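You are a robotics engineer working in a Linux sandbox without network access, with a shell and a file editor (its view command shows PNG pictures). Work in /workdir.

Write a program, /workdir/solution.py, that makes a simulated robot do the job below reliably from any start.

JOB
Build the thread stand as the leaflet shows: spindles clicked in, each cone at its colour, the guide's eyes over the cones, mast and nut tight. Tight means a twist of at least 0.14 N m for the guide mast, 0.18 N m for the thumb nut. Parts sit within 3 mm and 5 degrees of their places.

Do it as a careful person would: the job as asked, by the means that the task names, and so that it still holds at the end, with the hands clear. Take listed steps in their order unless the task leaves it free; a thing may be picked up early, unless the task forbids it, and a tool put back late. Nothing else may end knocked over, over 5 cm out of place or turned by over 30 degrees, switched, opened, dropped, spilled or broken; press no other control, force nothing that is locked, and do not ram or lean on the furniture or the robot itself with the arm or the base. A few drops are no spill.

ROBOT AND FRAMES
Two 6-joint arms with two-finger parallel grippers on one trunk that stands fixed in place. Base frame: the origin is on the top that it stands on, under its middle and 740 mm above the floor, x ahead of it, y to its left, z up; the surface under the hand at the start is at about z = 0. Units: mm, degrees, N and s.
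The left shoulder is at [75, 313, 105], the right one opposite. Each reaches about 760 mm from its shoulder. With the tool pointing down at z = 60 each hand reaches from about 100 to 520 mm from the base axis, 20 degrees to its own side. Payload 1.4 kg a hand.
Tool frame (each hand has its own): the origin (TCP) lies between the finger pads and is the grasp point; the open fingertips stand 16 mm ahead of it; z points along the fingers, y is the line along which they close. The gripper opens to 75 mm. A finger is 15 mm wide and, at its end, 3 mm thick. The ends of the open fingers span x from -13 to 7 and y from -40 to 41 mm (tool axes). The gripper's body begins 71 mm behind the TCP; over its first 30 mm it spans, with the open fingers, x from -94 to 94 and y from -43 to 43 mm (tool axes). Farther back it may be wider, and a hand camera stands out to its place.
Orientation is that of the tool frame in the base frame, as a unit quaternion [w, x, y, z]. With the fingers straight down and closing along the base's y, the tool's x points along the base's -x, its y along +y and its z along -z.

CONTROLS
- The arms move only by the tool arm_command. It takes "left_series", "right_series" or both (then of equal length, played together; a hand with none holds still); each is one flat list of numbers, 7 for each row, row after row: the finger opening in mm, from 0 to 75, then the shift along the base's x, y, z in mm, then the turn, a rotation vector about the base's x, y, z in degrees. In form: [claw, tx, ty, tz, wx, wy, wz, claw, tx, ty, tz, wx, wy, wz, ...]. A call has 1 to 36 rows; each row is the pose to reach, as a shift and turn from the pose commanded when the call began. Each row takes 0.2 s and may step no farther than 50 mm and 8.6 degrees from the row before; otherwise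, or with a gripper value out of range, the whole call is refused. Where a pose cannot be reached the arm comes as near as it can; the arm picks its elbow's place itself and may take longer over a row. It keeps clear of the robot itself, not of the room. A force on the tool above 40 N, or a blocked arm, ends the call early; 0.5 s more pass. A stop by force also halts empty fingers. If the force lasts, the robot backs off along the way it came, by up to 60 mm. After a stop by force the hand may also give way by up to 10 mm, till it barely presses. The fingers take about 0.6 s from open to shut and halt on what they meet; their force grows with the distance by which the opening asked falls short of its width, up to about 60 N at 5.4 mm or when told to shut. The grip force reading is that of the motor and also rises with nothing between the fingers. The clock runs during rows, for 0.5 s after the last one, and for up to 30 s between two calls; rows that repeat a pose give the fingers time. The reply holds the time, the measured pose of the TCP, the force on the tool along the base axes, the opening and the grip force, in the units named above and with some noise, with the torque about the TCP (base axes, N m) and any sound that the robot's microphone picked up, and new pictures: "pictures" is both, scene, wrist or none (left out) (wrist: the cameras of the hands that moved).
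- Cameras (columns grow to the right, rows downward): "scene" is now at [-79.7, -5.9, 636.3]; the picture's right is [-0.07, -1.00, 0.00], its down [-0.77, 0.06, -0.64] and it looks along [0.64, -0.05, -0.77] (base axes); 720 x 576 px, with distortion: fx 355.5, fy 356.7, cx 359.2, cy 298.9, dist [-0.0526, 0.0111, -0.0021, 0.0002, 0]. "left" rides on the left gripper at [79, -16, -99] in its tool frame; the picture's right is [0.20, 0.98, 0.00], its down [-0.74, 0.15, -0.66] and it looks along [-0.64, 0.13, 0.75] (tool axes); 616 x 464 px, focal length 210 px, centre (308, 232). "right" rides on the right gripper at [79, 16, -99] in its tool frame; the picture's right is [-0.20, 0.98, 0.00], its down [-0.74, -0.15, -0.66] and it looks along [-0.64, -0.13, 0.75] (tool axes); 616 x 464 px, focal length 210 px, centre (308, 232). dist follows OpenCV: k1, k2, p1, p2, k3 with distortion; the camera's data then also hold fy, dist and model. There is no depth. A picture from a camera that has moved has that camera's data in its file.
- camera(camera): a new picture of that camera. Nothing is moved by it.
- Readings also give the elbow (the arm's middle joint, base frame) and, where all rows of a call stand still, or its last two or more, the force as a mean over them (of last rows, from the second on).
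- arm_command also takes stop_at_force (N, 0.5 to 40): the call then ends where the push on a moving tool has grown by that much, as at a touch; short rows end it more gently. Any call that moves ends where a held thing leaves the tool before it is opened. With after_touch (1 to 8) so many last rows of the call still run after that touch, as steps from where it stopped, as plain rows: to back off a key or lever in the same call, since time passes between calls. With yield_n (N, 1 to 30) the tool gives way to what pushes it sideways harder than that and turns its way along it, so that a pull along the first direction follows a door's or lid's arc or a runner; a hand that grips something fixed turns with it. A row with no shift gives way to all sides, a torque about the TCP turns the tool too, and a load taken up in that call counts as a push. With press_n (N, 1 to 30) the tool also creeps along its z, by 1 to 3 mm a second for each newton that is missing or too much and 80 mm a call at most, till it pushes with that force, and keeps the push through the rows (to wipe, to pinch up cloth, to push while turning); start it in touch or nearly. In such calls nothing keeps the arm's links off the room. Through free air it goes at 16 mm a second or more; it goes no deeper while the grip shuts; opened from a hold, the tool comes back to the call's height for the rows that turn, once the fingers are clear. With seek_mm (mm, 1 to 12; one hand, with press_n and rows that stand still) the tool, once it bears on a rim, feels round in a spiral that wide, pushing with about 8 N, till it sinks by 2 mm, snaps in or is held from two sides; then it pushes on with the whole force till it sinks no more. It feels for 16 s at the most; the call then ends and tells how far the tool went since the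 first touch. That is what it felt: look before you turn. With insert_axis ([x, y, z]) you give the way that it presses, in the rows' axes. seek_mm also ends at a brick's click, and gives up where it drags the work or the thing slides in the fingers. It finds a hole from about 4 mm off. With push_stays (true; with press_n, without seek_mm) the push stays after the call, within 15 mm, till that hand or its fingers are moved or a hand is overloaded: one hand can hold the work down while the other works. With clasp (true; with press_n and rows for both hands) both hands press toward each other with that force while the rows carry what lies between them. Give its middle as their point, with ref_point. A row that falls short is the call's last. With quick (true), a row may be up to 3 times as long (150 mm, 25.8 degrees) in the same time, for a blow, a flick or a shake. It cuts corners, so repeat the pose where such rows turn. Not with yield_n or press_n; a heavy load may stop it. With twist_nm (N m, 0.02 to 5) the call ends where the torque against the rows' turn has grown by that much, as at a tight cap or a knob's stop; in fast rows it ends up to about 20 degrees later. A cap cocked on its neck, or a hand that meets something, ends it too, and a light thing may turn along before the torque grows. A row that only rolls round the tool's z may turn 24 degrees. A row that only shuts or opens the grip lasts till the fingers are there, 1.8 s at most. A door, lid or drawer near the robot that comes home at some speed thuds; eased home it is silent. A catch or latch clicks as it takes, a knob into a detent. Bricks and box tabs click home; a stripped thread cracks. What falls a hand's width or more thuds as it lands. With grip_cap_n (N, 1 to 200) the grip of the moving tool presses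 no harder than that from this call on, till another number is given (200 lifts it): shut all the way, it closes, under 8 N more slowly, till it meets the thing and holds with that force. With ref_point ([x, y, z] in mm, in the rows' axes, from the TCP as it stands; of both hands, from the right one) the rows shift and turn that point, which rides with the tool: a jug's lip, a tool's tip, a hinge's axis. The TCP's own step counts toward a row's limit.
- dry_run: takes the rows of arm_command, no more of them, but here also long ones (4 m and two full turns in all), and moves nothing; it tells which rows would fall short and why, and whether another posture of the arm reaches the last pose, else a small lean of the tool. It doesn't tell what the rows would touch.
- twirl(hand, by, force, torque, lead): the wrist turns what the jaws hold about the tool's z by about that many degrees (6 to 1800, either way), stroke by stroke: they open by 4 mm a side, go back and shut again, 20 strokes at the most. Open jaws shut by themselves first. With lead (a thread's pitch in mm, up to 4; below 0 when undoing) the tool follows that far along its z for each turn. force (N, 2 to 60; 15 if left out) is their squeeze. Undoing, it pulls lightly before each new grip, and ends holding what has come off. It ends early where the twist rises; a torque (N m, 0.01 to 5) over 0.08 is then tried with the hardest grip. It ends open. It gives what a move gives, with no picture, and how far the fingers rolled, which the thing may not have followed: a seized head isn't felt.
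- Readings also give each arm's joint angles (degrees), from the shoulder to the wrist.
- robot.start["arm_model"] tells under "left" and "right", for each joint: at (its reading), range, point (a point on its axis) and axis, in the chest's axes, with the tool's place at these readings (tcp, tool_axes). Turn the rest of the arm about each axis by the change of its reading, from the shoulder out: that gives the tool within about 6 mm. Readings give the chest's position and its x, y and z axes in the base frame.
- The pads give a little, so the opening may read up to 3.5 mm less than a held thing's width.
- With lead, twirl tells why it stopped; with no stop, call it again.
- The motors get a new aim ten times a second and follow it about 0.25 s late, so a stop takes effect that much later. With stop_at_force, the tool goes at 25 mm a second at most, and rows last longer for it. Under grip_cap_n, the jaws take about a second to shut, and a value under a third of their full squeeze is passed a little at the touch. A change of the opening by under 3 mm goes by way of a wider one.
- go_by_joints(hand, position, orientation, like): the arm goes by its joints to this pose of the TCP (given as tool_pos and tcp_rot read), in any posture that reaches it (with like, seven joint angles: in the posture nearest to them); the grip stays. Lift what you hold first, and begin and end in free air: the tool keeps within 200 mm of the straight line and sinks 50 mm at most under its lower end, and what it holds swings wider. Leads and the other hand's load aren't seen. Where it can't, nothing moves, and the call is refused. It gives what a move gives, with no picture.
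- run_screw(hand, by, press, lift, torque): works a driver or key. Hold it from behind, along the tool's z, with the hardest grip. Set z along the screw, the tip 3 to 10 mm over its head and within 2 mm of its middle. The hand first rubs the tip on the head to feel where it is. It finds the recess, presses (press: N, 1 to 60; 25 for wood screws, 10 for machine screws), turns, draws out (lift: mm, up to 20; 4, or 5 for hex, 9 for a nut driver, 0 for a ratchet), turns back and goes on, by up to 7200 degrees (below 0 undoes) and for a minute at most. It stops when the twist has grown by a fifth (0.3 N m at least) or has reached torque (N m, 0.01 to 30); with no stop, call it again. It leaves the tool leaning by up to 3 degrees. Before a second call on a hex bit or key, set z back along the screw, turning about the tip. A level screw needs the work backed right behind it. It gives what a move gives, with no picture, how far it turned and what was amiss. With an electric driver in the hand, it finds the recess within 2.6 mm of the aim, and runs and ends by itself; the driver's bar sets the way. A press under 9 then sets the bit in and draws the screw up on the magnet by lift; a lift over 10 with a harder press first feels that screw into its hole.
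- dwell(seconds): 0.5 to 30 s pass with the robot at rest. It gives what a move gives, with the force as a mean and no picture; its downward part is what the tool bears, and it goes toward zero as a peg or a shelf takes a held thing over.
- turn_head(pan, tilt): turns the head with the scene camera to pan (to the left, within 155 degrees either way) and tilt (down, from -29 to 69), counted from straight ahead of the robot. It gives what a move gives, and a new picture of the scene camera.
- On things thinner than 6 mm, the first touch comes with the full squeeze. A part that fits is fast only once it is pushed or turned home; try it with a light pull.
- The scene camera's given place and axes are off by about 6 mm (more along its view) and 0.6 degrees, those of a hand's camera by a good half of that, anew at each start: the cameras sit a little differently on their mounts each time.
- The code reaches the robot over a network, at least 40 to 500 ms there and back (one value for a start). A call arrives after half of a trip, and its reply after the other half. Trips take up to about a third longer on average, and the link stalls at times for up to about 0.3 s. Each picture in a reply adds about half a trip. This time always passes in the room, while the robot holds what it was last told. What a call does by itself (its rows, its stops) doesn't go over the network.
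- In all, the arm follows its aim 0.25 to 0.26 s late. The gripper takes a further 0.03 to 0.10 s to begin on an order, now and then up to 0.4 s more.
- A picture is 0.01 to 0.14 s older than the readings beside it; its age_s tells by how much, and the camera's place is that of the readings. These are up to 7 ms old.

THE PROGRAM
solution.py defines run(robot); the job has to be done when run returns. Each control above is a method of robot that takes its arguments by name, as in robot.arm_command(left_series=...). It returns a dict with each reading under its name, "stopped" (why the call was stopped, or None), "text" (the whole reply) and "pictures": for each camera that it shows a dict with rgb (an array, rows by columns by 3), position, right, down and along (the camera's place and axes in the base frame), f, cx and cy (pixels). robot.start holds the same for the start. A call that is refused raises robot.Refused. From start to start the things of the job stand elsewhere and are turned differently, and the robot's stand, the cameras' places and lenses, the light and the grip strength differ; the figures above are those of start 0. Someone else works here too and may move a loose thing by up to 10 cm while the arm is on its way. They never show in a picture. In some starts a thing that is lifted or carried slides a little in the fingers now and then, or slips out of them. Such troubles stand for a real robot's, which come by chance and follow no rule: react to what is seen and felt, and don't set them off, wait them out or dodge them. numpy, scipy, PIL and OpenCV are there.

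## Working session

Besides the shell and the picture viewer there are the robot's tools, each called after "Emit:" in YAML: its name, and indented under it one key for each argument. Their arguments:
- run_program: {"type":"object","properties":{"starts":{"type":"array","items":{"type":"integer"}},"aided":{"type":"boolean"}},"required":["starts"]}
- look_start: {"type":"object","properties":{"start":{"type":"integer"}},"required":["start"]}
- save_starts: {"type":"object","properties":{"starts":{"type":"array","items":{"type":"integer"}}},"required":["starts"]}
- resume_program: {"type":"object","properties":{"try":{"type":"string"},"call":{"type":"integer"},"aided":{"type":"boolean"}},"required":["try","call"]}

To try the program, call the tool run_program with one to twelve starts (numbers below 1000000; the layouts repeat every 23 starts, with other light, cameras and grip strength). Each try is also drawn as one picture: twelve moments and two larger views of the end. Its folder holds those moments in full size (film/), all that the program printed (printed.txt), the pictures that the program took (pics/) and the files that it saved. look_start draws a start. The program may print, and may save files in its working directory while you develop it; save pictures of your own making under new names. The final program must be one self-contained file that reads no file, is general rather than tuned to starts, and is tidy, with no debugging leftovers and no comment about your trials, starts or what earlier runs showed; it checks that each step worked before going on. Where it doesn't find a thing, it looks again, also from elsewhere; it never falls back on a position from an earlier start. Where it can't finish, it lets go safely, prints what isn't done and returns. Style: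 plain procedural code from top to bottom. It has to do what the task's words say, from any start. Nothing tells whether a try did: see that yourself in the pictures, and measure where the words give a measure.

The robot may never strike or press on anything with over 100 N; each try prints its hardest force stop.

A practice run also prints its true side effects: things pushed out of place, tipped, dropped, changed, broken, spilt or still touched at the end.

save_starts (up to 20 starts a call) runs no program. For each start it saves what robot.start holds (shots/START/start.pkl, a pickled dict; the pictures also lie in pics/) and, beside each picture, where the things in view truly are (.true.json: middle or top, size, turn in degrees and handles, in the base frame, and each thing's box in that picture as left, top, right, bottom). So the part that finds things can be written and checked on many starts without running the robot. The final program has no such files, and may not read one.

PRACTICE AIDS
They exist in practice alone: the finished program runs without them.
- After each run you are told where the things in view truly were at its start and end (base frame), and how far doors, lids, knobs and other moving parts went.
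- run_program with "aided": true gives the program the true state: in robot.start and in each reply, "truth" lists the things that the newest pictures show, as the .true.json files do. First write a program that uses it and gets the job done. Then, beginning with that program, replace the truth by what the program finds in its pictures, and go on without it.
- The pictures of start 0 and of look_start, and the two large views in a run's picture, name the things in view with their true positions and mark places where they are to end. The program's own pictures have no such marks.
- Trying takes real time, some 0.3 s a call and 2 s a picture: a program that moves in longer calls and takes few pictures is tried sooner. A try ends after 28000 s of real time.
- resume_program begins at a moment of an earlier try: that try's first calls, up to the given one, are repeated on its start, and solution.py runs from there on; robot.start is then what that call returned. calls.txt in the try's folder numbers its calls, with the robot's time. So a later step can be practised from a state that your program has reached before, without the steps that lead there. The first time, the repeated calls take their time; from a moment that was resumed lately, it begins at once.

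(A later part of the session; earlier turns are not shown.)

```bash
cd /workdir; cat src/p3*.py src/p4*.py
```

```text
# ------------------------------------------------------------------ pictures

TINTS = ("steel", "grey", "dark", "light", "brass") + COLOURS
WOOD = {}
POSTS = np.array([[0, 0, 0, *UP, 90, 52, 40], [0, 0, 60, -0.28, 0, 0.96, 300, 24, 24]]
                 + [[*SHOULDER[hand][:2], 0, *UP, 135, 46, 46] for hand in SIDE]
                 + [[SHOULDER[hand][0], SHOULDER[hand][1] + aside, 0, *UP, 4, 50, 50] for hand in SIDE for aside in (-70, 70)])
SAMPLES = np.random.default_rng(0).standard_normal((1500, 6))
NEAR_FINGER = np.array([(6, 0, 16), (6, 3, 16), (-4, 0, 16), (6, 26, -60), (6, 2, -60), (-48, 0, -22),
                        (-70, 0, -60), (-14, 38, -66)], float)
PALM_CORNERS = np.array([(x, y * half, z) for y in (-1, 1) for x, half, z in (
    (2, 46, -72), (2, 46, -90), (-14, 46, -58), (-94, 46, -54), (-40, 56, -90), (-14, 40, -150))], float)


def project(view, local):
    """Pixels of points given in the camera's frame."""
    depth = np.maximum(local[..., 2], 5)
    x, y = local[..., 0] / depth, local[..., 1] / depth
    if view["dist"].any():
        k1, k2, p1, p2 = view["dist"][:4]
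        r2 = np.minimum(x * x + y * y, 4)
        scale = 1 + r2 * (k1 + k2 * r2) + 2 * p1 * y + 2 * p2 * x
        x, y = x * scale + p2 * r2, y * scale + p1 * r2
    lens = view["lens"]
    return np.stack([x * lens[0, 0] + lens[0, 2], y * lens[1, 1] + lens[1, 2]], -1)


def pixels_of(view, points):
    eye, axes = camera_pose(view)
    return project(view, (points - eye) @ axes)


def points_at_height(view, pixels, height):
    """Where the pixels' rays come down to a height; far away for rays that do not."""
    eye, axes = camera_pose(view)
    flat = cv2.undistortPoints(np.array(pixels, float).reshape(-1, 1, 2), view["lens"], view["dist"])[:, 0]
    rays = np.c_[flat, np.ones(len(flat))] @ axes.T
    return eye + rays * (abs(eye[2] - height) / np.maximum(-rays[:, 2:], 1e-3))


def on_table(points):
    return (points[:, 0] > 20) & (points[:, 0] < 700) & (points[:, 1] > -720) & (points[:, 1] < 900)


def robot_mask(view):
    """The pixels that the robot itself fills, and the picture's rim."""
    mask = np.ones(view["rgb"].shape[:2], np.uint8)
    mask[4:-4, 4:-4] = 0
    eye, axes = camera_pose(view)
    for hand, arm in ARMS.items():
        if hand == view["camera"]:
            seat = camera_seat(hand)
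            finger = NEAR_FINGER + [0, arm["gap"] / 2, 0]
            for corners in (finger, finger * [1, -1, 1], PALM_CORNERS):
                hull = cv2.convexHull(project(view, (corners - seat[0]) @ seat[1]).round().astype(np.int32))
                cv2.fillConvexPoly(mask, hull, 1)
                cv2.polylines(mask, [hull], True, 1, 4)
        else:
            balls = np.vstack(arm_balls(hand, arm["joints"], arm["gap"]))
            local = (balls[:, :3] - eye) @ axes
            for pixel, at, radius in zip(project(view, local), local, balls[:, 3]):
                if at[2] > max(60, 0.45 * norm(at)):
                    cv2.circle(mask, pixel.astype(int), int(view["lens"][0, 0] * radius * norm(at) / at[2] ** 2 + 2), 1, -1)
    return mask > 0


def tint_maps(light, red, warm):
    """How much each pixel looks like each of TINTS, from its brightness and hue relative to the wood."""
    def near(centre_red, centre_warm, inner, outer):
        return ramp(np.hypot(red - centre_red, warm - centre_warm), outer, inner)
    grey = near(-0.16, -0.3, 0.12, 0.29)
    dark = np.maximum(grey, ramp(light, -0.8, -1.3) * near(-0.1, -0.2, 0.3, 0.45)) * ramp(light, 0.05, -0.55)
    return np.stack([0 * grey, grey, dark, grey * ramp(light, -0.7, 0), near(0.17, 0.6, 0.28, 0.52),
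                     near(1.1, -0.2, 0.45, 0.9), near(-0.65, -0.9, 0.33, 0.62), near(-0.85, 0.2, 0.32, 0.62),
                     near(-0.02, 0.75, 0.28, 0.58)])


def edge_maps(tones):
    """The strength, from 0 to 1, of an edge across each of eight directions."""
    tones = tones * np.float32([1, 1.3, 1.3])
    across, down = (cv2.Sobel(tones, cv2.CV_32F, dx, 1 - dx, scale=1 / 8) for dx in (1, 0))
    xx, xy, yy = (across * across).sum(-1), (across * down).sum(-1), (down * down).sum(-1)
    maps = []
    for angle in np.arange(8) * np.pi / 8:
        c, s = float(np.cos(angle)), float(np.sin(angle))
        strength = c * c * xx + 2 * c * s * xy + s * s * yy
        maps.append(strength / (strength + 0.05 ** 2 + 4 * (xx + yy - strength)))
    return np.stack(maps)


def make_view(camera, picture):
    """A picture with its camera's data and the maps that the fits work on."""
    axes = Rotation.from_matrix(np.transpose([picture["right"], picture["down"], picture["along"]])).as_matrix()
    view = dict(camera=camera, given=(np.array(picture["position"], float), axes),
                dist=np.array(picture.get("dist", np.zeros(5)), float),
                rgb=cv2.GaussianBlur(np.float32(picture["rgb"]), (0, 0), 0.6),
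                lens=np.array([[picture["f"], 0, picture["cx"] - 0.5],
                               [0, picture.get("fy", picture["f"]), picture["cy"] - 0.5], [0, 0, 1]]))
    if camera in SIDE:
        view["joints"] = inverse(camera, chain(view["given"], invert(MOUNT[camera])))
        note_joints(camera, view["joints"])
    view["hidden"] = robot_mask(view)
    logs = np.log(view["rgb"] + 12)
    tones = np.dstack([logs.mean(-1), logs[..., 0] - logs[..., 1], logs[..., 1] - logs[..., 2]])
    rows, columns = np.array(np.nonzero(~view["hidden"][::6, ::6])) * 6
    table = tones[rows, columns][on_table(points_at_height(view, np.c_[columns, rows], 0))]
    table = table[(abs(table[:, 1] - 0.2) < 0.15) & (abs(table[:, 2] - 0.38) < 0.17)]
    if len(table) > 300:
        WOOD[camera] = np.median(table, 0)
    view["tones"] = tones - WOOD.get(camera, np.float32([4.9, 0.17, 0.32]))
    view["tints"] = tint_maps(*cv2.split(view["tones"]))
    view["edges"] = edge_maps(tones)
    return view


# ------------------------------------------------------------------ outlines

def ring(radius, spacing):
    count = max(int(2 * np.pi * radius / spacing), 10)
    angles = np.arange(count) * (2 * np.pi / count)
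    return np.array([np.cos(angles), np.sin(angles), 0 * angles]).T


def marks(points, along, outward, tint):
    """Outline samples: rows of (point, direction of the edge, outward direction, tint inside)."""
    rows = np.empty((len(points), 10))
    rows[:, :3], rows[:, 3:6], rows[:, 6:9], rows[:, 9] = points, along, outward, TINTS.index(tint)
    return rows


def moved_marks(pose, rows):
    return np.c_[rows[:, :3] @ pose[1].T + pose[0], rows[:, 3:6] @ pose[1].T, rows[:, 6:9] @ pose[1].T, rows[:, 9]]


def body_outline(body, eye, spacing):
    """The rims and flanks of a turned body that stand out for an eye given in the body's frame."""
    profile, tint, rounding = body["profile"], body["colour"], body["rounding"]
    steps = np.diff(profile, axis=0)
    normals = steps[:, ::-1] * [1, -1] / norm(steps, axis=1)[:, None]
    found = []
    for index in range(1, len(profile) - 1):
        before, after = normals[index - 1], normals[index]
        if before[0] * after[1] - before[1] * after[0] > 0:
            corner = profile[index] - rounding * (before + after) / (1 + before @ after)
            spokes = ring(corner[0], spacing)
            sight = np.c_[spokes @ eye, np.full(len(spokes), eye[2])] - corner
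            faces = (sight @ before > 0).astype(int) + (sight @ after > 0)
            across = sight[:, ::-1] * [1, -1]
            outward = np.where(faces[:, None] == 1, across * (across @ (before + after))[:, None], before + after)
            outward = (spokes * outward[:, :1] + UP * outward[:, 1:]) / norm(outward, axis=1)[:, None]
            rows = marks(spokes * corner[0] + UP * corner[1] + rounding * outward, spokes @ rot_z(np.pi / 2), outward, tint)
            rows[faces == 2, 9] = TINTS.index("steel")
            found.append(rows[(faces == 1) | ((faces == 2) & (index in body["creases"]))])
    for (radius, height), step, normal in zip(profile, steps, normals):
        if step[1] > 2:
            cosine = (radius - normal[1] * (eye[2] - height) / normal[0]) / max(norm(eye[:2]), 1e-6)
            count = int(norm(step) / spacing) + 1
            flank = [radius, height] + step * (np.arange(count)[:, None] + 0.5) / count
            for sign in (-1, 1) if abs(cosine) < 1 else ():
                spoke = rot_z(np.arctan2(eye[1], eye[0]) + sign * np.arccos(cosine))[:, 0]
                plane = np.array([spoke, UP])
                found.append(marks(flank @ plane, step @ plane / norm(step), normal @ plane, tint))
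    return np.vstack(found)


def disc_outline(centre, radius, spacing, tint):
    spokes = ring(radius, 0.7 * spacing)
    return marks(centre + radius * spokes, spokes @ rot_z(np.pi / 2), spokes, tint)


def far_edges(half, eye, spacing, tint):
    """Those edges of a block's top face behind which the eye sees the table."""
    found = []
    for quarter in range(4):
        (outward, along, _), reach, length = rot_z(quarter * np.pi / 2).T, half[quarter % 2], half[1 - quarter % 2]
        if eye @ outward < reach:
            stations = np.arange(-0.86 * length, 0.86 * length, 2.5 * spacing)[:, None]
            found.append(marks(reach * outward + stations * along, along, outward, tint))
    return found


def shape_outline(kind, eye, spacing):
    """The outline of a part in its own frame; the rack's takes in the spindles that stand in it."""
    if kind == "plate":
        found = far_edges([PLATE_HALF] * 2, eye, spacing, "light")
        for hole, dot, colour in zip(HOLES, DOTS, PARTS["plate"]["colours"]):
            found += [disc_outline(hole, 4.9, spacing, "dark"), disc_outline(dot, 10.3, spacing, colour)]
    elif kind == "rack":
        found = far_edges(RACK_HALF, eye, spacing, "steel")
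        for name, hole in RACK_HOLES.items():
            foot = hole - PIN * UP
            found.append(moved_marks((foot, np.eye(3)), shape_outline("spindle", eye - foot, 1.5 * spacing))
                         if name in racked() else disc_outline(hole, 5.2, spacing, "steel"))
    else:
        found = [moved_marks(body["pose"], body_outline(body, (eye - body["pose"][0]) @ body["pose"][1], spacing))
                 for body in SHAPES[kind] if body["colour"]]
    rows = np.vstack(found)
    return rows[~blocked(eye, rows[:, :3], FRUSTA[kind], -0.6)]


def blocked(eye, points, frusta, margin):
    """Whether the line from each point to the eye passes through one of the frusta, grown by a margin."""
    if not len(frusta):
        return np.zeros(len(points), bool)
    rays, starts = eye - points, points[:, None] - frusta[:, :3]
    axis, length, foot, top = frusta[:, 3:6], frusta[:, 6], frusta[:, 7], frusta[:, 8]
    level, climb = (starts * axis).sum(-1), rays @ axis.T + 1e-9
    ends = (-margin - level) / climb, (length + margin - level) / climb
    first, last = np.maximum(np.minimum(*ends), 0), np.minimum(np.maximum(*ends), 1)
    radius, growth = foot + margin + (top - foot) / length * level, (top - foot) / length * climb
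    a = (rays ** 2).sum(-1)[:, None] - climb ** 2 - growth ** 2
    b = (starts * rays[:, None]).sum(-1) - level * climb - radius * growth
    c = (starts ** 2).sum(-1) - level ** 2 - radius ** 2
    least = np.min([t * (a * t + 2 * b) + c for t in (first, last, np.clip(-b / (a + 1e-9), first, last))], 0)
    return ((least < 0) & (first < last)).any(1)


def whole_outline(view, kind, pose, pitch):
    """A part's outline, sampled every few pixels: points, their outward directions in the picture, and tints."""
    eye, axes = camera_pose(view)
    local_eye = (eye - pose[0]) @ pose[1]
    rows = moved_marks(pose, shape_outline(kind, local_eye, pitch * norm(local_eye - MIDDLE[kind]) / view["lens"][0, 0]))
    local = (rows[:, :3] - eye) @ axes
    pixels = project(view, local)
    normals = (project(view, local + 0.1 * rows[:, 3:6] @ axes) - pixels)[:, ::-1] * [1, -1]
    normals *= np.sign(((project(view, local + 0.1 * rows[:, 6:9] @ axes) - pixels) * normals).sum(1))[:, None]
    normals /= norm(normals, axis=1)[:, None] + 1e-12
    return rows[:, :3], normals, rows[:, 9].astype(int)


def outline(view, kind, pose, others, pitch=2.5):
    """That much of an outline as nothing hides, and what share of the whole it is."""
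    eye, axes = camera_pose(view)
    points, normals, tints = whole_outline(view, kind, pose, pitch)
    local = (points - eye) @ axes
    shown = ~lookup(view["hidden"][None], 0, project(view, local)) & (local[:, 2] > 25)
    shown[shown] = ~blocked(eye, points[shown], others, 1.0)
    return points[shown], normals[shown], tints[shown], shown.sum() / max(len(shown), 1)


def lookup(maps, layers, pixels):
    columns = np.clip(pixels[..., 0] + 0.5, 0, maps.shape[2] - 1).astype(int)
    rows = np.clip(pixels[..., 1] + 0.5, 0, maps.shape[1] - 1).astype(int)
    return maps[layers, rows, columns]


def match(view, pixels, normals, tints, reach=1.5):
    """How well each outline sample lies on an edge that has the part's colour on its inner side."""
    directions = np.round(np.arctan2(normals[:, 1], normals[:, 0]) * 8 / np.pi).astype(int) % 8
    edge = lookup(view["edges"], directions, pixels)
    inside = lookup(view["tints"], tints, pixels - reach * normals)
    outside = lookup(view["tints"], tints, pixels + reach * normals)
    return np.where(tints == 0, edge, 0.5 * edge * (0.3 + 0.7 * inside) + 0.5 * (inside - 0.8 * outside))


def standing_frusta(*without):
    """All that is known to stand about or be held, as frusta."""
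    return np.vstack([frusta_at(part["kind"], part_pose(name)) for name, part in PARTS.items() if name not in without]
                     + [POSTS])


# ------------------------------------------------------------------ fitting a part to a picture

def pixel_rates(view, points, centre):
    """The points' pixels, and how these move with a shift of the part and a turn about its centre."""
    pixels = pixels_of(view, points)
    moves = [np.tile(unit, (len(points), 1)) for unit in np.eye(3)] + [np.cross(unit, points - centre) for unit in np.eye(3)]
    return pixels, (pixels_of(view, points + 1e-4 * np.array(moves)) - pixels) / 1e-4


def nudged(pose, change):
    return pose[0] + change[:3], turn(change[3:]) @ pose[1]


def edge_offsets(view, pixels, normals, width):
    """How far along its normal each sample lies from the likeliest edge, and how clear that edge is."""
    steps = np.arange(-5, 5.1, 0.5)
    lines = pixels[:, None] + normals[:, None] * steps[:, None]
    aside = normals[:, None, ::-1] * [0.8, -0.8]
    shades = sum(cv2.remap(view["rgb"], np.float32(lines + k * aside), None, cv2.INTER_CUBIC) for k in (-1, 0, 1)) / 3
    slope = norm(shades[:, 2:] - shades[:, :-2], axis=2) / (norm(shades, axis=2).mean(1)[:, None] + 25)
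    before, middle, after = slope[:, :-2], slope[:, 1:-1], slope[:, 2:]
    merit = np.sqrt(middle) * (middle >= before) * (middle > after) * np.exp(-0.5 * (steps[2:-2] / width) ** 2)
    best = np.arange(len(pixels)), merit.argmax(1)
< truncated lines 285-330 >
...- design @ solution
        guess = solution[:6]
    swell = information[:6, 6] / (information[6, 6] + 1)
    return dict(guess=guess, share=share, count=len(points), pose=nudged(pose, root @ guess),
                information=information[:6, :6] - np.outer(swell, information[6, :6]), pull=pull[:6] - swell * pull[6],
                snug=float(np.mean(np.minimum(2 * clear, 1) / (1 + (misses / 0.8) ** 4))),
                score=float(match(view, pixels, normals, tints).mean()))


def evidence(fit, cov):
    """The log likelihood of a fit under a prior of this covariance."""
    spread = np.eye(6) + cov @ fit["information"]
    return (fit["pull"] @ np.linalg.solve(spread, cov @ fit["pull"]) - np.linalg.slogdet(spread)[1]) / 2


def best_fit(view, kind, pose, others, firm, slide=np.zeros((6, 1))):
    """The likeliest fit of a part whose pose has the covariance firm, unless it has slid in the modes of slide."""
    root = np.linalg.cholesky(firm + slide @ slide.T)
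    whiten = np.linalg.inv(root)
    guesses = rough_fits(view, kind, pose, others, root) + [np.zeros(6)] * bool(slide.any())
    fits = list(filter(None, (fine_fit(view, kind, pose, others, root, guess) for guess in guesses)))
    for fit in fits:
        slid = evidence(fit, np.eye(6)) > evidence(fit, whiten @ firm @ whiten.T) + 6
        fit.update(whiten=whiten, slid=slid, merit=fit["snug"] + fit["score"] - 0.008 * norm(fit["guess"]) ** 2 - 0.03 * slid)
    return max(fits, key=lambda fit: fit["merit"], default=None)


def measure(view, name, least=0.45, loose=np.zeros((6, 1)), learn=True):
    """Fits a part to a picture and takes the fit in. True: seen, False: not there, None: not in view.

    The part may have slid in the modes of loose; the fit itself tells whether it has.
    """
    part, pose, camera = PARTS[name], part_pose(name), camera_pose(view)
    others = standing_frusta(name, *(racked() if name == "rack" else ()))
    points, _, _, share = outline(view, part["kind"], pose, others)
    if len(points) < 12 or share < 0.15:
        return None
    rows = sensitivity(lambda: chain(camera, chain(invert(camera_pose(view)), part_pose(name))),
                       [name, view["camera"], part["holder"]])
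    blur = np.diag(pose_spread(0.05 + 0.12 * norm(pose[0] - camera[0]) / view["lens"][0, 0], 0.2, 0.08, 0.08) ** 2)
    fit = best_fit(view, part["kind"], pose, others, rows @ BELIEF["cov"] @ rows.T + blur,
                   rows[:, BELIEF["slots"][name]] @ loose)
    if not fit:
        return None
    view.setdefault("fits", {})[name] = f"{fit['snug']:.2f}/{fit['score']:.2f}/{share:.1f}/{norm(fit['guess']):.1f}" + " SLID" * bool(fit["slid"])  # dbg
    least -= 0.08 * (part["kind"] in ("spindle", "rack"))
    if fit["snug"] < least or (fit["score"] < 0.7 * least and fit["snug"] < 0.8) or norm(fit["guess"]) > 6:
        if share < 0.5:
            return None
        part["misses"] += 1
        return False
    part["misses"] = 0
    if learn and not part["unsure"]:
        doubt(name, loose * fit["slid"])
        soften = np.linalg.inv(np.eye(6) + fit["information"] @ fit["whiten"] @ blur @ fit["whiten"].T)
        fuse(fit["whiten"] @ rows, soften @ fit["information"], soften @ fit["pull"])
    return True


# ------------------------------------------------------------------ finding things on the table

BOXES = {}
LEAFLET_HALF = 210
TABLE_GRID = np.mgrid[30:690:3, -670:860:3, 0:1].reshape(3, -1).T.astype(float)
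KEY_SPOTS = {"pad": ("dark", [10]), "adapter": ("dark", [17]), "guide": ("dark", [8]), "nut": ("brass", [18]),
             "mast": ("grey", [165]), "spindle": ("grey", [30, 85]), "rack": ("grey", [89]),
             **{colour: (colour, [40]) for colour in COLOURS}}
LEAST_SCORE = {"pad": 0.5, "adapter": 0.48, "guide": 0.45, "nut": 0.52, "mast": 0.48, "spindle": 0.45, "rack": 0.4,
               **{colour: 0.4 for colour in COLOURS}}
EMPTY_SPOTS = []


def find_plate(view):
    """Finds the square of four colour dots, and so the plate and which colour belongs where."""
    dots = []
    for colour in COLOURS:
        _, _, stats, centres = cv2.connectedComponentsWithStats(np.uint8(view["tints"][TINTS.index(colour)] > 0.5))
        places = points_at_height(view, centres, PLATE_TOP)
        dots.append(places[(stats[:, 4] > 12) & (stats[:, 4] < 220) & on_table(places)])
    best = None
    for choice in np.ndindex(*map(len, dots)):
        places = np.array([dot[index] for dot, index in zip(dots, choice)])
        spokes = (places - places.mean(0)) @ [1, 1j, 0]
        axes = rot_z(np.angle(-np.sum(spokes ** 4)) / 4)
        misses = norm((places - places.mean(0)) @ axes - DOTS[:, None], axis=2)
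        if best is None or misses.min(1).max() < best[0]:
            best = misses.min(1).max(), (places.mean(0), axes), [COLOURS[index] for index in misses.argmin(1)]
    if best is None or best[0] > 9:
        return False
    set_part("plate", "plate", best[1], pose_spread(12, 0.7, 0.05, 2))
    PARTS["plate"]["colours"] = best[2]
    return bool(measure(view, "plate"))


def find_leaflet(view):
    """Notes the leaflet's foot line behind the plate, so that the hands keep off it."""
    centre = part_pose("plate")[0]
    grid = np.mgrid[125:500:4, -330:331:10, 0:1].T[0] + [*centre[:2], 0]
    paper = lookup(view["tints"], TINTS.index("grey"), pixels_of(view, grid))
    runs = np.lib.stride_tricks.sliding_window_view(paper, 8, axis=1).min(2) > 0.4
    feet = grid[np.arange(len(grid)), runs.argmax(1)][runs.any(1)] - [0, centre[1], 0]
    inner = feet[abs(feet[:, 1]) < 150]
    if len(inner) > 15:
        slope = np.median((inner[8:, 0] - inner[:-8, 0]) / (inner[8:, 1] - inner[:-8, 1]))
        ahead = np.median(inner[:, 0] - slope * inner[:, 1])
        along, middles = feet[abs(feet[:, 0] - ahead - slope * feet[:, 1]) < 12, 1], np.arange(-120, 121, 5)
        counts = (abs(along - middles[:, None]) <= LEAFLET_HALF).sum(1)
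        middles = middles[counts >= counts.max() - 1]
        axes = rot_z(-np.arctan(slope)) @ rot_y(12 * DEG)
        BOXES["leaflet"] = (([ahead, centre[1], 0] + axes @ [20, middles.mean(), 150], axes),
                            np.array([22, LEAFLET_HALF + np.ptp(middles) / 2, 160]))


def unexplained(view, *without):
    """The pixels that neither the robot nor a known part fills."""
    mask = cv2.dilate(np.uint8(view["hidden"]), np.ones((9, 9), np.uint8))
    eye, axes = camera_pose(view)
    spokes = ring(1, 0.4)
    for row in standing_frusta(*without):
        rim = spokes[:, :2] @ np.linalg.svd(row[None, 3:6])[2][1:]
        local = (row[:3] + np.vstack([rim * row[7], rim * row[8] + row[3:6] * row[6]]) - eye) @ axes
        if local[:, 2].min() > 20:
            hull = cv2.convexHull(project(view, local).round().astype(np.int32))
            cv2.fillConvexPoly(mask, hull, 1)
            cv2.polylines(mask, [hull], True, 1, 3)
    return mask == 0


def scores_at(view, kind, places, axes, free):
    """How well the part's outline matches at each of many places; hidden stretches count a little against it.

    A few samples of the outline sort out the hopeless places first.
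    """
    scores = np.zeros(len(places))
    cells = pixels_of(view, places) // (0.35 * view["lens"][0, 0]) @ [1000, 1]
    for cell in np.unique(cells):
        group = np.nonzero(cells == cell)[0]
        middle = places[group].mean(0)
        whole = whole_outline(view, kind, (middle, axes), 3)
        for step in (len(whole[0]) // 14 + 1, 1):
            points, normals, tints = (column[::step] for column in whole)
            pixels = pixels_of(view, points + (places[group] - middle)[:, None])
            shown = lookup(free[None], 0, pixels)
            scores[group] = (match(view, pixels, normals, tints) * shown).sum(1) / (0.75 * shown.sum(1) + 0.25 * len(points) + 1)
            group = group[scores[group] > 0.25]
    return scores


def over_plate(places, margin=0.0):
    return abs((places - part_pose("plate")[0]) @ part_pose("plate")[1])[..., :2].max(-1) < PLATE_HALF + margin


def vacant_spots(view, name, without):
    """The spots in a camera's range at which a part may lie: on the table or, once it was lost, on the plate."""
    spots = TABLE_GRID[(view["camera"] == "scene") | (norm((TABLE_GRID - camera_pose(view)[0])[:, :2], axis=1) < 420)]
    free = ~over_plate(spots, 8) | (over_plate(spots, -8) & (name in LOST))
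    if "leaflet" in BOXES:
        (middle, axes), half = BOXES["leaflet"]
        local = (spots - middle) @ axes
        free &= (local[:, 0] < -half[0] - 18) | (abs(local[:, 1]) > half[1] + local[:, 0])
    for row in standing_frusta("plate", *without):
        if row[2] < 12 and row[5] > 0.9:
            free &= (spots[:, 0] - row[0]) ** 2 + (spots[:, 1] - row[1]) ** 2 > (row[7] + 5) ** 2
    return spots[free] + PLATE_TOP * over_plate(spots[free])[:, None] * UP


def candidates(view, name, spots, free):
    """For each way in which a part may rest, the few poses at which its outline matches a picture best.

    Only such poses are scored in which the part's first and last key spot show the right colour.
    """
    kind, chosen = PART_KINDS[name], []
    tint, heights = KEY_SPOTS[kind]
    keys = np.outer(heights, UP) + ([RACK_HOLES[spindle] for spindle in racked()] if kind == "rack" else 0)
    slack = np.ones((9, 9) if kind in COLOURS else (5, 5), np.uint8)
    shade = cv2.dilate(view["tints"][TINTS.index(tint)] * free, slack)[None] > 0.3
    for lean_deg in RESTING_LEANS_DEG[kind][:None if name in LOST else 1]:
        place, axes = standing_on(kind, np.zeros(3), rot_y(lean_deg * DEG))
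        place -= (place + axes @ keys[0]) * [1, 1, 0]
        hits, found = spots[lookup(shade, 0, pixels_of(view, spots + place + axes @ keys[0]))], []
        span, step = {"rack": (360 if name in PARTS else 180, 3), "guide": (90, 3)}.get(kind, (360, 300 / MIDDLE[kind][2] if lean_deg % 180 else 360))
        for spin in map(rot_z, np.arange(0, span, step) * DEG):
            places = hits + spin @ place
            places = places[lookup(shade, 0, pixels_of(view, places + spin @ axes @ keys[-1]))]
            scores = scores_at(view, kind, places, spin @ axes, free)
            found += [(scores[k], (places[k], spin @ axes)) for k in np.nonzero(scores > 0.6 * LEAST_SCORE[kind])[0]]
        best = []
        for _, pose in sorted(found, key=lambda entry: -entry[0])[:2000]:
            if len(best) < (20 if kind == "spindle" else 5) and all(norm(pose[0] - other[0]) > 20 or norm(pose[1] - other[1]) > 1.5 for other in best):
                best.append(pose)
        chosen += best
    if kind == "spindle" and "rack" in PARTS:
        chosen += [chain(part_pose("rack"), (hole - PIN * UP, np.eye(3))) for hole in RACK_HOLES.values()]
    return chosen


def one_sidedness(view, pose):
    """How unlike the two sides of a supposed spindle look, from 0 to 1; if they differ, it is rather the edge of something."""
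    axis = pose[0] + np.outer(np.arange(10, 100, 8), pose[1][:, 2])
    across = np.cross(pose[1][:, 2], pose[0] - camera_pose(view)[0])
    sides = pixels_of(view, axis + np.outer([-14, 14], across / norm(across))[:, None])
    return np.ptp(lookup(view["tints"], TINTS.index("grey"), sides).mean(1))


def missing():
    """The loose parts that were never found, were lost, or were not where they should be at the last look."""
    return [name for name in PART_KINDS if name not in racked() and (name != "rack" or racked())
            and (name not in PARTS or (PARTS[name]["misses"] and not PARTS[name]["holder"]))]


def locate(name, views, radius=np.inf):
    """Looks through some pictures for a part, around where it is expected, and takes the pose that suits them best."""
    kind, without, best = PART_KINDS[name], missing() + racked() * (name == "rack"), (-np.inf, None)
    if name in ("mast", "rack") and name not in LOST:
        masks = [unexplained(view, *without, *(set(PARTS) - {"mast", *RACK_HOLES})) for view in views]
    else:
        masks = [unexplained(view, *without) for view in views]
    expected = part_pose(name)[0] if name in PARTS else LOST.get(name, part_pose("plate")[0])
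    others = standing_frusta(*without)
    notes = []  # dbg
    spots = vacant_spots(views[0], name, without)
    spots = spots[norm(spots - expected, axis=1) < radius + MIDDLE[kind][2]]
    for pose in [pose for view, free in zip(views, masks) for pose in candidates(view, name, spots, free)]:
        middle, scores, snugs = middle_of(kind, pose), [], []
        modes = about(middle - pose[0], pose_spread(3, 0.3, 0.3, 3 + 10 * (kind in ("nut", "adapter"))))
        for view, free in zip(views, masks):
            fit = best_fit(view, kind, pose, others, modes @ modes.T) or dict(pose=pose, snug=0.0)
            pose = fit["pose"]
            scores.append(scores_at(view, kind, pose[0][None], pose[1], free)[0]
                          - (0.2 * one_sidedness(view, pose) if kind == "spindle" else 0))
            snugs.append(fit["snug"])
        score = np.mean(scores)
        if len(views) == 1:
            score -= 0.1 * sum(norm((middle - spot)[:2]) < 30 for spot in EMPTY_SPOTS)
        merit = score + 0.5 * np.mean(snugs) - norm(middle - expected) / 4000
        notes.append((round(float(merit), 2), round(float(score), 2), *middle[:2].round().astype(int).tolist(), round(lean(pose) / DEG), round(np.arctan2(*pose[1][1::-1, 2]) / DEG)))  # dbg
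        if score > LEAST_SCORE[kind] and merit > best[0]:
            best = merit, pose
    dbg("find", name, views[0]["camera"], best[1] is not None, *sorted(notes)[::-1][:4])
    if best[1] is not None:
        note_found(name, best[1], views)


def resting(kind, pose):
    """The pose in which a part would come to rest on the table or the plate."""
    tip = min(np.array(RESTING_LEANS_DEG[kind]) * DEG - lean(pose), key=abs)
    hinge, spot = np.cross(UP, pose[1][:, 2]), middle_of(kind, pose) * [1, 1, 0]
    return standing_on(kind, spot + PLATE_TOP * over_plate(spot) * UP, turn(tip * hinge / (norm(hinge) + 1e-9)) @ pose[1])


def note_found(name, pose, views):
    """Takes in a part that has turned up. One that was lost stays unsure until it has been seen from two sides."""
    kind = PART_KINDS[name]
    if kind == "spindle" and lean(pose) < 45 * DEG:
        set_part(name, kind, pose, pose_spread(2, 0.2, 2, 0), pivot=PIN)
    else:
        pose = resting(kind, pose)
        propped = name in LOST and over_plate(middle_of(kind, pose), 30)
        set_part(name, kind, pose, pose_spread(10, 0.1 + 4 * propped, 0.1 + 5 * propped, 4), pivot=MIDDLE[kind][2])
    for spindle in racked() if kind == "rack" else ():
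        set_part(spindle, "spindle", (RACK_HOLES[spindle] - PIN * UP, np.eye(3)), pose_spread(0.3, 0.2, 0.2, 0), "rack", PIN)
    for view in views:
        measure(view, name, 0.35)
    PARTS[name].update(misses=0, unsure=name in LOST and len(views) < 2)


def find_missing(view, names):
    for name in names:
        if name in missing():
            locate(name, [view])
```

```bash
cd /workdir; sed -n 280,335p src/p3*.py; cat src/p5*.py src/p6*.py
```

```text
    shades = sum(cv2.remap(view["rgb"], np.float32(lines + k * aside), None, cv2.INTER_CUBIC) for k in (-1, 0, 1)) / 3
    slope = norm(shades[:, 2:] - shades[:, :-2], axis=2) / (norm(shades, axis=2).mean(1)[:, None] + 25)
    before, middle, after = slope[:, :-2], slope[:, 1:-1], slope[:, 2:]
    merit = np.sqrt(middle) * (middle >= before) * (middle > after) * np.exp(-0.5 * (steps[2:-2] / width) ** 2)
    best = np.arange(len(pixels)), merit.argmax(1)
    bend = np.minimum(before[best] - 2 * middle[best] + after[best], -1e-9)
    offsets = steps[2:-2][best[1]] + np.clip(0.25 * (before[best] - after[best]) / bend, -0.25, 0.25)
    return offsets, ramp(middle[best], 0.02, 0.09) * (merit[best] > 0)


def rough_fits(view, kind, pose, others, root):
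    """A few poses, in units of the prior's spread, at which the outline matches best."""
    points, normals, tints, _ = outline(view, kind, pose, others, 4)
    if len(points) < 6:
        return []
    pixels, rates = pixel_rates(view, points, pose[0])
    rates = np.float32(root.T @ rates.reshape(6, -1))
    span = np.sqrt((rates ** 2).sum() / len(points))
    seeds, scale = np.zeros((1, 6)), 1.3
    while span * scale > 0.8:
        count = len(SAMPLES) if span > 3 else 300
        trials = np.vstack([seeds, seeds[np.arange(count) % len(seeds)] + scale * SAMPLES[:count]])
        moves = (np.float32(trials) @ rates).reshape(len(trials), -1, 2)
        scores = match(view, np.float32(pixels) + moves, np.float32(normals), tints).mean(1) - 0.004 * (trials ** 2).sum(1)
        seeds = []
        while len(seeds) < 6 and scores.max() > -1:
            best = scores.argmax()
            seeds.append(trials[best])
            scores[((moves - moves[best]) ** 2).sum(2).mean(1) < 1.5 ** 2] = -1
        seeds, scale = np.array(seeds), scale / 2.5
    return list(seeds[:3])


def fine_fit(view, kind, pose, others, root, guess):
    """Slides the outline onto the picture's edges, from a guess in units of the prior's spread."""
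    for width in (2.0, 1.5, 1.2):
        trial = nudged(pose, root @ guess)
        points, normals, tints, share = outline(view, kind, trial, others)
        if len(points) < 10:
            return None
        pixels, rates = pixel_rates(view, points, trial[0])
        offsets, clear = edge_offsets(view, pixels, normals, width)
        design = np.c_[(rates * normals).sum(2).T @ root, np.full(len(points), 0.15 if tints.any() else 0.35)]
        wanted = offsets + design[:, :6] @ guess
        misses = offsets
        for _ in range(4):
            weights = clear / (1 + (misses / (0.4 * width)) ** 2) ** 2 / (0.45 ** 2 + 0.05 ** 2 * len(points))
            information = design.T @ (design * weights[:, None])
            pull = design.T @ (weights * wanted)
            solution = np.linalg.solve(information + np.eye(7), pull)
            misses = wanted - design @ solution
        guess = solution[:6]
    swell = information[:6, 6] / (information[6, 6] + 1)
    return dict(guess=guess, share=share, count=len(points), pose=nudged(pose, root @ guess),
                information=information[:6, :6] - np.outer(swell, information[6, :6]), pull=pull[:6] - swell * pull[6],
                snug=float(np.mean(np.minimum(2 * clear, 1) / (1 + (misses / 0.8) ** 4))),
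# ------------------------------------------------------------------ room to move

WALL = (np.array([850.0, 0, 400]), np.eye(3)), np.array([100.0, 1500, 500])
KEEP_OFF = np.c_[POSTS[:, :6], [(85, 65, 35), (300, 24, 24)] + [(108, 58, 58)] * 2 + [(58, 38, 36)] * 4]


def skin_of(kind):
    """Points on a part's surface, as balls without size."""
    points = []
    for row in FRUSTA[kind]:
        across = np.linalg.svd(row[None, 3:6])[2][1:]
        for share in np.linspace(0, 1, int(row[6] / 30) + 2):
            radius = row[7] + share * (row[8] - row[7])
            points.append(row[:3] + share * row[6] * row[3:6] + radius * ring(radius, 14)[::1 + 2 * (radius < 9), :2] @ across)
    return np.pad(np.vstack(points), ((0, 0), (0, 1)))


SKIN = {kind: skin_of(kind) for kind in SHAPES}


def held_by(hand):
    return next((name for name, part in PARTS.items() if part["holder"] == hand), None)


def surroundings(*without):
    """What an arm has to keep clear of: frusta and boxes."""
    boxes = [WALL, *BOXES.values()]
    if "plate" in PARTS:
        boxes.append((raised(part_pose("plate"), -PLATE_TOP / 2), np.array([PLATE_HALF, PLATE_HALF, PLATE_TOP / 2])))
    if "rack" in PARTS:
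        boxes.append((raised(part_pose("rack"), -RACK_TOP / 2), RACK_HALF))
    return standing_frusta("rack", *without), boxes


def gaps_to(balls, world):
    """The least gap between the balls and each frustum, each box and, last, the table."""
    (frusta, boxes), centres = world, balls[:, :3]
    feet, axis, length = frusta[:, :3], frusta[:, 3:6], frusta[:, 6]
    level = centres @ axis.T - (feet * axis).sum(1)
    radial = np.sqrt(abs((centres ** 2).sum(1)[:, None] - 2 * centres @ feet.T + (feet ** 2).sum(1) - level ** 2))
    out = radial - frusta[:, 7] - (frusta[:, 8] - frusta[:, 7]) * np.clip(level / length, 0, 1)
    over = np.maximum(-level, level - length)
    gaps = [np.where((out > 0) & (over > 0), np.sqrt(out ** 2 + over ** 2), np.maximum(out, over))]
    for (middle, axes), half in boxes:
        beyond = abs((centres - middle) @ axes) - half
        gaps.append(norm(np.maximum(beyond, 0), axis=1) + np.minimum(beyond.max(1), 0))
    return (np.column_stack(gaps + [centres[:, 2]]) - balls[:, 3:]).min(0)


def self_room(hand, joints, gap):
    """A measure like a gap that falls to zero where the robot would no longer let the arm come nearer to its body."""
    (upper, fore, wrist, tool), (body, fingers) = links(hand, joints), hand_balls(hand, gap)
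    body[body[:, 0] < 0, 3] += 10
    outer = np.vstack([placed(wrist, LINK_BALLS[2]), placed(tool, np.vstack([body, fingers]))])
    every = np.vstack([outer, placed(fore, LINK_BALLS[1]), placed(upper, LINK_BALLS[0][-2:])])
    own = np.array([[*upper[0], *upper[1][:, 2], UPPER_ARM[2], 36, 16]])
    return 3 * (min(gaps_to(every, (KEEP_OFF, []))[:-1].min(), gaps_to(outer, (own, []))[0]) - 11)


def upper_arm_room(balls, world):
    return gaps_to(balls, (world[0][:-len(POSTS)], world[1])).min() - 8


def room_for(hand):
    """A function that tells the least gap around this arm and its load, for any joint angles."""
    held, other, gap = held_by(hand), ARMS[OTHER[hand]], max(ARMS[hand]["gap"], ARMS[hand]["grip"])
    frusta, boxes = surroundings(held)
    balls = np.vstack(arm_balls(OTHER[hand], other["joints"], other["gap"]))
    balls = np.vstack([balls[balls[:, 3] > 15], balls[balls[:, 3] <= 15][::8] + [0, 0, 0, 14]])
    drums = np.c_[balls[:, :3] - balls[:, 3:] * UP, np.tile(UP, (len(balls), 1)), balls[:, 3:] * [2, 1, 1]]
    world = np.vstack([drums, frusta]), boxes
    load = placed(own_pose(held), SKIN[PARTS[held]["kind"]]) if held else np.zeros((0, 4))

    def room(joints):
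        upper, *rest = arm_balls(hand, joints, gap)
        return min(gaps_to(np.vstack(rest + [placed(pose_at(hand, joints), load)]), world).min(),
                   upper_arm_room(upper, world), self_room(hand, joints, gap))
    return room


# ------------------------------------------------------------------ moving the arms

ROBOT = {}
STIFFNESS = np.array([80.0, 80, 80, 40, 10, 10])
FRICTION = np.array([0.4, 0.5, 0.45, 0.5, 0.75, 0.7]) * DEG
LOAD_FRICTION = np.array([0, 0.07, 0.07, 0.35, 0.3, 0]) * DEG
PARKED = {hand: np.array([135 * side, 30, 45, 80, 0, 0]) * DEG for hand, side in SIDE.items()}
FOLDED = np.array([-12, 78, 72, 0, 0]) * DEG
JOINT_SETS = np.array(list(np.ndindex(*[2] * 6))[1:], bool)


class Trouble(Exception):
    """A step did not go as it should."""


def act(control, **arguments):
    try:
        reply = getattr(ROBOT["robot"], control)(**arguments)
    except ROBOT["robot"].Refused as refusal:
        raise Trouble(f"the robot refused a call: {refusal}")
    note_reply(reply)
    ROBOT["heard"] += "".join(line for line in reply["text"].splitlines() if line.startswith("heard"))
    return reply


def start_arms(robot):
    ROBOT.update(robot=robot, heard="", pan=None)
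    note_reply(robot.start)
    for arm in ARMS.values():
        arm.update(command=arm["joints"], grip=75.0, ease=np.zeros(6), friction=np.ones(6), failed=[])


def stride(hand, first, second):
    """The step between two sets of joint angles, in full rows."""
    (a, a_axes), (b, b_axes) = forward(hand, first), forward(hand, second)
    angle = np.arccos(min((np.sum(a_axes * b_axes) - 1) / 2, 1))
    return max(norm(b - a) / 48, angle / (8.3 * DEG), abs(second - first).max() / (12 * DEG))


def play(hand, commands, **options):
    """Sends joint commands as rows of tool poses."""
    arm = ARMS[hand]
    rows = [arm["command"]]
    for command in commands:
        length = stride(hand, rows[-1], command)
        rows += list(np.linspace(rows[-1], command, 2 if length < 1 else int(1.5 * length) + 2)[1:])
    for first in range(1, len(rows), 36):
        start, series = forward(hand, rows[first - 1]), []
        for command in rows[first:first + 36]:
            place, axes = forward(hand, command)
            series += [arm["grip"], *(place - start[0]), *(turn_vector(axes @ start[1].T) / DEG)]
        reply = act("arm_command", **{hand + "_series": [float(number) for number in series]}, **options)
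        arm["command"] = command
        if reply["stopped"]:
            take_stand(hand, arm["joints"])
            if "twist_nm" in options and "torque" in reply["stopped"]:
                break
            raise Trouble(f"the {hand} arm was stopped: {reply['stopped']}")
        if "out of reach" in reply["text"]:
            take_stand(hand, arm["joints"])
            if stride(hand, command, arm["joints"]) > 1:
                raise Trouble(f"the {hand} arm can't get there")
            return play(hand, rows[first + 36:], **options) if rows[first + 36:] else reply
    return reply


def take_stand(hand, joints):
    """Sets the commanded pose outright, as rows only ever add to it."""
    ARMS[hand]["command"] = joints
    place, axes = forward(hand, joints)
    try:
        act("go_by_joints", hand=hand, position=place.tolist(),
            orientation=np.roll(Rotation.from_matrix(axes).as_quat(), 1).tolist())
    except Trouble:
        pass


def set_grip(hand, opening, force=200):
    ARMS[hand]["grip"] = opening
    play(hand, [ARMS[hand]["command"]], grip_cap_n=force)


def leads(hand, joints, changes):
    """How far the commands must run ahead of joints that move by these changes, to overcome their friction."""
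    arm = ARMS[hand]
    friction = arm["friction"] * (FRICTION + LOAD_FRICTION * abs(weight_torques(joints)))
    return arm["ease"] + friction * np.clip(changes / (0.003 * DEG), -1, 1)


def led(hand, path):
    """The commands that take the joints along a path."""
    changes = np.diff([ARMS[hand]["joints"], *path], axis=0)
    return [joints + leads(hand, joints, change) for joints, change in zip(path, changes)]


def follow(hand, path, learn=True):
    """Leads the joints along a path, a point a row, and leaves them at ease. In free air it learns their friction."""
    arm, commands = ARMS[hand], led(hand, path)
    rest = path[-1] + arm["ease"]
    play(hand, commands + [commands[-1]] * 2 + [rest])
    if learn:
        way = np.sign(commands[-1] - rest) * (abs(commands[-1] - rest) > 0.2 * DEG)
        short = np.clip(path[-1] - arm["joints"], -DEG, DEG) * abs(way)
        arm["ease"] = np.clip(arm["ease"] + 0.45 * short, -2 * DEG, 2 * DEG)
        arm["friction"] = np.clip(arm["friction"] + 0.12 * way * short / DEG, 0.5, 2)


def paced(hand, points, speed):
    """Points along a path, one for each row, at a share of the full speed and with gentle ends."""
    along = np.cumsum([0] + [stride(hand, a, b) + 1e-6 for a, b in zip(points, points[1:])])
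    count, steps = 0, np.zeros(1)
    while steps.sum() < along[-1]:
        count += 1
        steps = np.minimum(np.minimum(0.3 * np.arange(1, count + 1), 0.07 * np.arange(count, 0, -1) ** 1.7), 0.93 * speed)
    stops = np.cumsum(steps) / steps.sum() * along[-1]
    return np.transpose([np.interp(stops, along, column) for column in np.transpose(points)])


def straight(hand, goal, speed=0.5):
    """The path that takes the tool straight to a pose."""
    place, axes = tool_pose(hand)
    shift, spin = goal[0] - place, turn_vector(goal[1] @ axes.T)
    points = [joints_for(hand, (place + share * shift, turn(share * spin) @ axes)) for share in np.linspace(0, 1, 9)]
    return paced(hand, np.clip(points, JOINT_LOW, JOINT_HIGH), speed)


def lifted(hand, joints, height):
    """The arm raised by a height, with the tool swung outward as far as the wrist needs for that."""
    place, axes = raised(forward(hand, joints), height)
    for swing in np.arange(0, 90, 2) * DEG:
        found = inverse(hand, (place, turn(-swing * rot_z(joints[0])[:, 1]) @ axes))
        if found[3] <= max(JOINT_HIGH[3] - 2 * DEG, joints[3] + 1e-6) and found[2] >= min(32 * DEG, joints[2] - 1e-6):
            break
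    return np.clip(found, JOINT_LOW, JOINT_HIGH)


def joined(hand, corners):
    """Closely spaced joint angles along the straight lines between some."""
    return [joints for a, b in zip(corners, corners[1:]) for joints in np.linspace(a, b, int(2 * stride(hand, a, b)) + 3)]


def travel(hand, goal):
    """Goes up, across and down to these joint angles, no higher than the things on the way ask for, or a tall one that is missing.

    To and from its parking place the arm swings round folded, since what stands beside the table is not known.
    """
    room, ends, best = room_for(hand), (ARMS[hand]["joints"], goal), (-np.inf, None)
    least = [min(room(end), 14) - 4 for end in ends]
    via = [np.r_[85 * DEG * SIDE[hand], FOLDED]] if max(end[0] * SIDE[hand] for end in ends) > 120 * DEG else []
    for level in range(240 if set(missing()) & {"mast", "rack", *COLOURS} else 0, 481, 40):
        rises = [max(level - forward(hand, end)[0][2], 0) for end in ends]
        legs = [[lifted(hand, end, height) for height in np.linspace(0, rise, int(rise / 25) + 2)]
                for end, rise in zip(ends, rises)]
        across = joined(hand, [legs[0][-1], *via, legs[1][-1]])
        spare = min([min(map(room, across)) - 28] + [2 * (min(map(room, leg)) - low) for leg, low in zip(legs, least)])
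        if spare > best[0] + 1:
            best = spare, legs[0] + across + legs[1][::-1]
        if spare > 0:
            break
    dbg("  travel", hand, level, best[0])
    if best[0] < -22:
        raise Trouble(f"there is no clear way for the {hand} arm")
    ARMS[hand]["ease"] *= 0.5
    follow(hand, paced(hand, best[1], 1.0), learn=False)
    take_stand(hand, ARMS[hand]["command"])


def parked(hand):
    return abs(ARMS[hand]["joints"] - PARKED[hand]).max() < 5 * DEG


def park(hand):
    if not parked(hand):
        travel(hand, PARKED[hand])


def park_high(hand):
    """Parks an arm by a way that passes over anything that may stand on the table."""
    joints = ARMS[hand]["joints"]
    corners = [lifted(hand, joints, height) for height in range(0, 181, 30)]
    corners += [np.r_[joints[0], FOLDED], np.r_[0.8 * PARKED[hand][0], FOLDED], PARKED[hand]]
    follow(hand, paced(hand, joined(hand, corners), 1.0), learn=False)
    take_stand(hand, ARMS[hand]["command"])


def jacobian(hand, joints, point):
    """How a point that rides with the tool shifts, and how the tool turns, with each joint."""
    back = invert(pose_at(hand, joints))
    moves = [chain(pose_at(hand, joints + 1e-5 * unit), back) for unit in np.eye(6)]
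    return np.transpose([np.r_[place + axes @ point - point, axes[2, 1], axes[0, 2], axes[1, 0]]
                         for place, axes in moves]) / 1e-5


def nudge(hand, point, miss, allowed):
    """Takes out a small miss (shift, turn) at a point with as few joints as will do, since each one that moves adds scatter."""
    rates, miss = allowed @ jacobian(hand, ARMS[hand]["joints"], point), allowed @ miss
    options = []
    for chosen in JOINT_SETS:
        change = np.zeros(6)
        change[chosen] = np.linalg.solve(rates[:, chosen].T @ rates[:, chosen] + np.eye(chosen.sum()) / (3 * DEG) ** 2,
                                         rates[:, chosen].T @ miss)
        options.append((norm(miss - rates @ change) ** 2 + norm(0.08 * DEG * rates[:, chosen]) ** 2, change))
    change = min(options, key=lambda option: option[0])[1]
    slack = np.clip(ARMS[hand]["slack"] + change / (0.1 * DEG), -1, 1) - ARMS[hand]["slack"]
    follow(hand, (ARMS[hand]["joints"] + change - 0.7 * value(hand)[12:18] * slack)[None])


def pushing(hand, joints, point, force, torque=(0, 0, 0)):
    """What to add to the joint commands so that the tool exerts a force (N) and a torque (N m) at a point."""
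    return jacobian(hand, joints, point).T @ np.r_[np.divide(force, 1000), torque] / STIFFNESS


def relax(hand):
    play(hand, [ARMS[hand]["joints"] + ARMS[hand]["ease"]])


# ------------------------------------------------------------------ looking

def snap(camera):
    return make_view(camera, act("camera", camera=camera)["pictures"][camera])


def looseness(name):
    """The modes in which a part may have slid or been nudged since the last look."""
    kind, holder, (place, axes) = PARTS[name]["kind"], PARTS[name]["holder"], own_pose(name)
    if holder in SIDE:
        swing, roll = 0.5 if kind == "spindle" and name not in LOST else 5, 4 if kind == "guide" else 0.5
        return np.c_[about(8 * UP - place, np.r_[0.7, 0.2, 0.7, np.array([roll, swing, roll]) * DEG]),
                     np.r_[4 * UP @ tool_pose(holder)[1], 0, 0, 0]]
    if holder:
        return about(PIN * UP, pose_spread(0, 0, 3 * (holder == "rack"), 4 * (kind == "guide")))
    return about(axes @ MIDDLE[kind], pose_spread(5, 0, 0, 4))


def look(camera, *first, reach=np.inf):
    """Takes a picture and fits the named parts, then the others within reach. Returns the view with what it showed."""
    view = snap(camera)
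    eye = camera_pose(view)[0]
    others = sorted((name for name in PARTS if name not in racked()), key=lambda name: (
        name != "plate", PARTS[name]["kind"] in ("spindle", "mast", "rack"), norm(part_pose(name)[0] - eye)))
    view["seen"] = {}
    for name in [*first, *others]:
        if name not in view["seen"] and (name in first or norm(part_pose(name)[0] - eye) < reach):
            view["seen"][name] = measure(view, name, loose=looseness(name) * (name in first))
    dbg("  look", camera, " ".join(f"{n}:{'?YN'[[None, True, False].index(s)]}" + ("(" + view.get("fits", {}).get(n, "") + ")") * (n in first or s is False) for n, s in view["seen"].items() if s is not None or n in first))
    return view


def bearing(hand, place):
    return np.arctan2(place[1] - SHOULDER[hand][1], place[0] - SHOULDER[hand][0])


def tool_axes(yaw, tilt):
    """The tool pointing down, tilted toward the yaw's direction, with its fingers closing level."""
    return rot_z(yaw) @ rot_y(np.pi - tilt)


def viewpoint(hand, spot, aside, tilt, nearest, margin=35):
    """Joint angles from which the hand's camera sees a spot, from as near as there is room; None if there are none."""
    room, axes = room_for(hand), tool_axes(bearing(hand, spot) + aside, tilt)
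    for distance in range(nearest, 480, 25):
        joints = joints_for(hand, (spot - axes @ [55 - 0.26 * distance, 0, distance], axes))
        joints = np.clip(joints, JOINT_LOW + 4 * DEG, JOINT_HIGH - 4 * DEG)
        palm = forward(hand, joints)[0] - forward(hand, joints)[1] @ TOOL - SHOULDER[hand]
        if room(joints) > margin and abs(joints[0]) < 100 * DEG and palm @ rot_z(joints[0])[:, 0] > 70:
            return joints
    return None


def survey():
    """Parks the arms and looks over the table until the plate and all parts are found."""
    for hand in SIDE:
        park(hand)
    for pan in (5, 30, -20, 5):
        if pan != ROBOT["pan"]:
            act("turn_head", pan=pan, tilt=55)
            ROBOT["pan"] = pan
        view = look("scene")
        if view["seen"].get("plate") or find_plate(view):
            if "leaflet" not in BOXES:
                find_leaflet(view)
            find_missing(view, missing())
            if not missing() and pan == 5:
                return
    if "plate" not in PARTS:
        raise Trouble("the base plate is not in sight")


def glance():
    """Sees whether the loose parts are still where they were."""
    view = snap("scene")
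    gone = [name for name, part in PARTS.items() if not part["holder"] and measure(view, name, 0.35, learn=False) is False]
    dbg("  glance", gone)
    find_missing(view, gone)


def look_at(spot, aside, nearest, *first):
    """Looks at a spot with the nearer hand's camera, or else with the other's. Returns the view, or None."""
    for hand in sorted(SIDE, key=lambda hand: abs(norm(spot - SHOULDER[hand]) - 330)):
        park(OTHER[hand])
        ARMS[hand]["grip"] = 75.0
        for tilt in (15, 35):
            joints = viewpoint(hand, spot, aside * DEG, tilt * DEG, nearest, 20 + nearest / 10)
            if joints is not None:
                travel(hand, joints)
                return look(hand, *first, reach=2 * nearest + 150)
    return None


def examine(name):
    """Looks from several sides at a part that has turned up again, to tell for sure how it lies."""
    spot = middle_of(PARTS[name]["kind"], part_pose(name))
    views = list(filter(None, (look_at(spot, aside, 50) for aside in (-50, 50, 0))))
    forget(name)
    if views:
        locate(name, views, 70)
    if name in PARTS:
        PARTS[name]["unsure"] = False
    else:
        EMPTY_SPOTS.append(spot)


def seek(names):
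    """Looks with the hands' cameras till these parts are found: where they were last known, and then all over the table."""
    spots = [part_pose(name)[0] if name in PARTS else LOST[name] for name in names if name in PARTS or name in LOST]
    spots += [np.array([x, y, 0.0]) for x, y in ((210, 300), (130, 490), (130, 110), (520, 330), (130, -110), (210, -300),
                                                 (130, -490), (520, 50), (330, 580), (520, -250), (330, -520))]
    for spot in spots:
        view = look_at(spot, 0, 130) if set(names) & set(missing()) else None
        if view:
            find_missing(view, missing())


def calibrate(hand):
    """Looks at the known parts from several postures, which tells the arm's and the camera's errors."""
    places = np.array([part_pose(name)[0] for name in PARTS])
    own = places[np.argsort(norm(places - SHOULDER[hand] - [300, 0, 0], axis=1))[:6]].mean(0)
    plate = part_pose("plate")[0]
    park(OTHER[hand])
    for spot, aside, tilt, nearest in ((plate, 0, 40, 330), (plate, 50, 35, 260), (own, 55, 30, 220),
                                       (own, -55, 30, 170), (own, 0, 15, 120), (plate, -55, 25, 120), (plate, 10, 10, 90)):
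        joints = viewpoint(hand, spot, aside * SIDE[hand] * DEG, tilt * DEG, nearest, 30 + nearest / 8)
        if joints is not None:
            travel(hand, joints)
            view = look(hand, "plate", reach=600)
            if any(view["seen"].values()):
                find_missing(view, [name for name in missing() if name not in PARTS])
```

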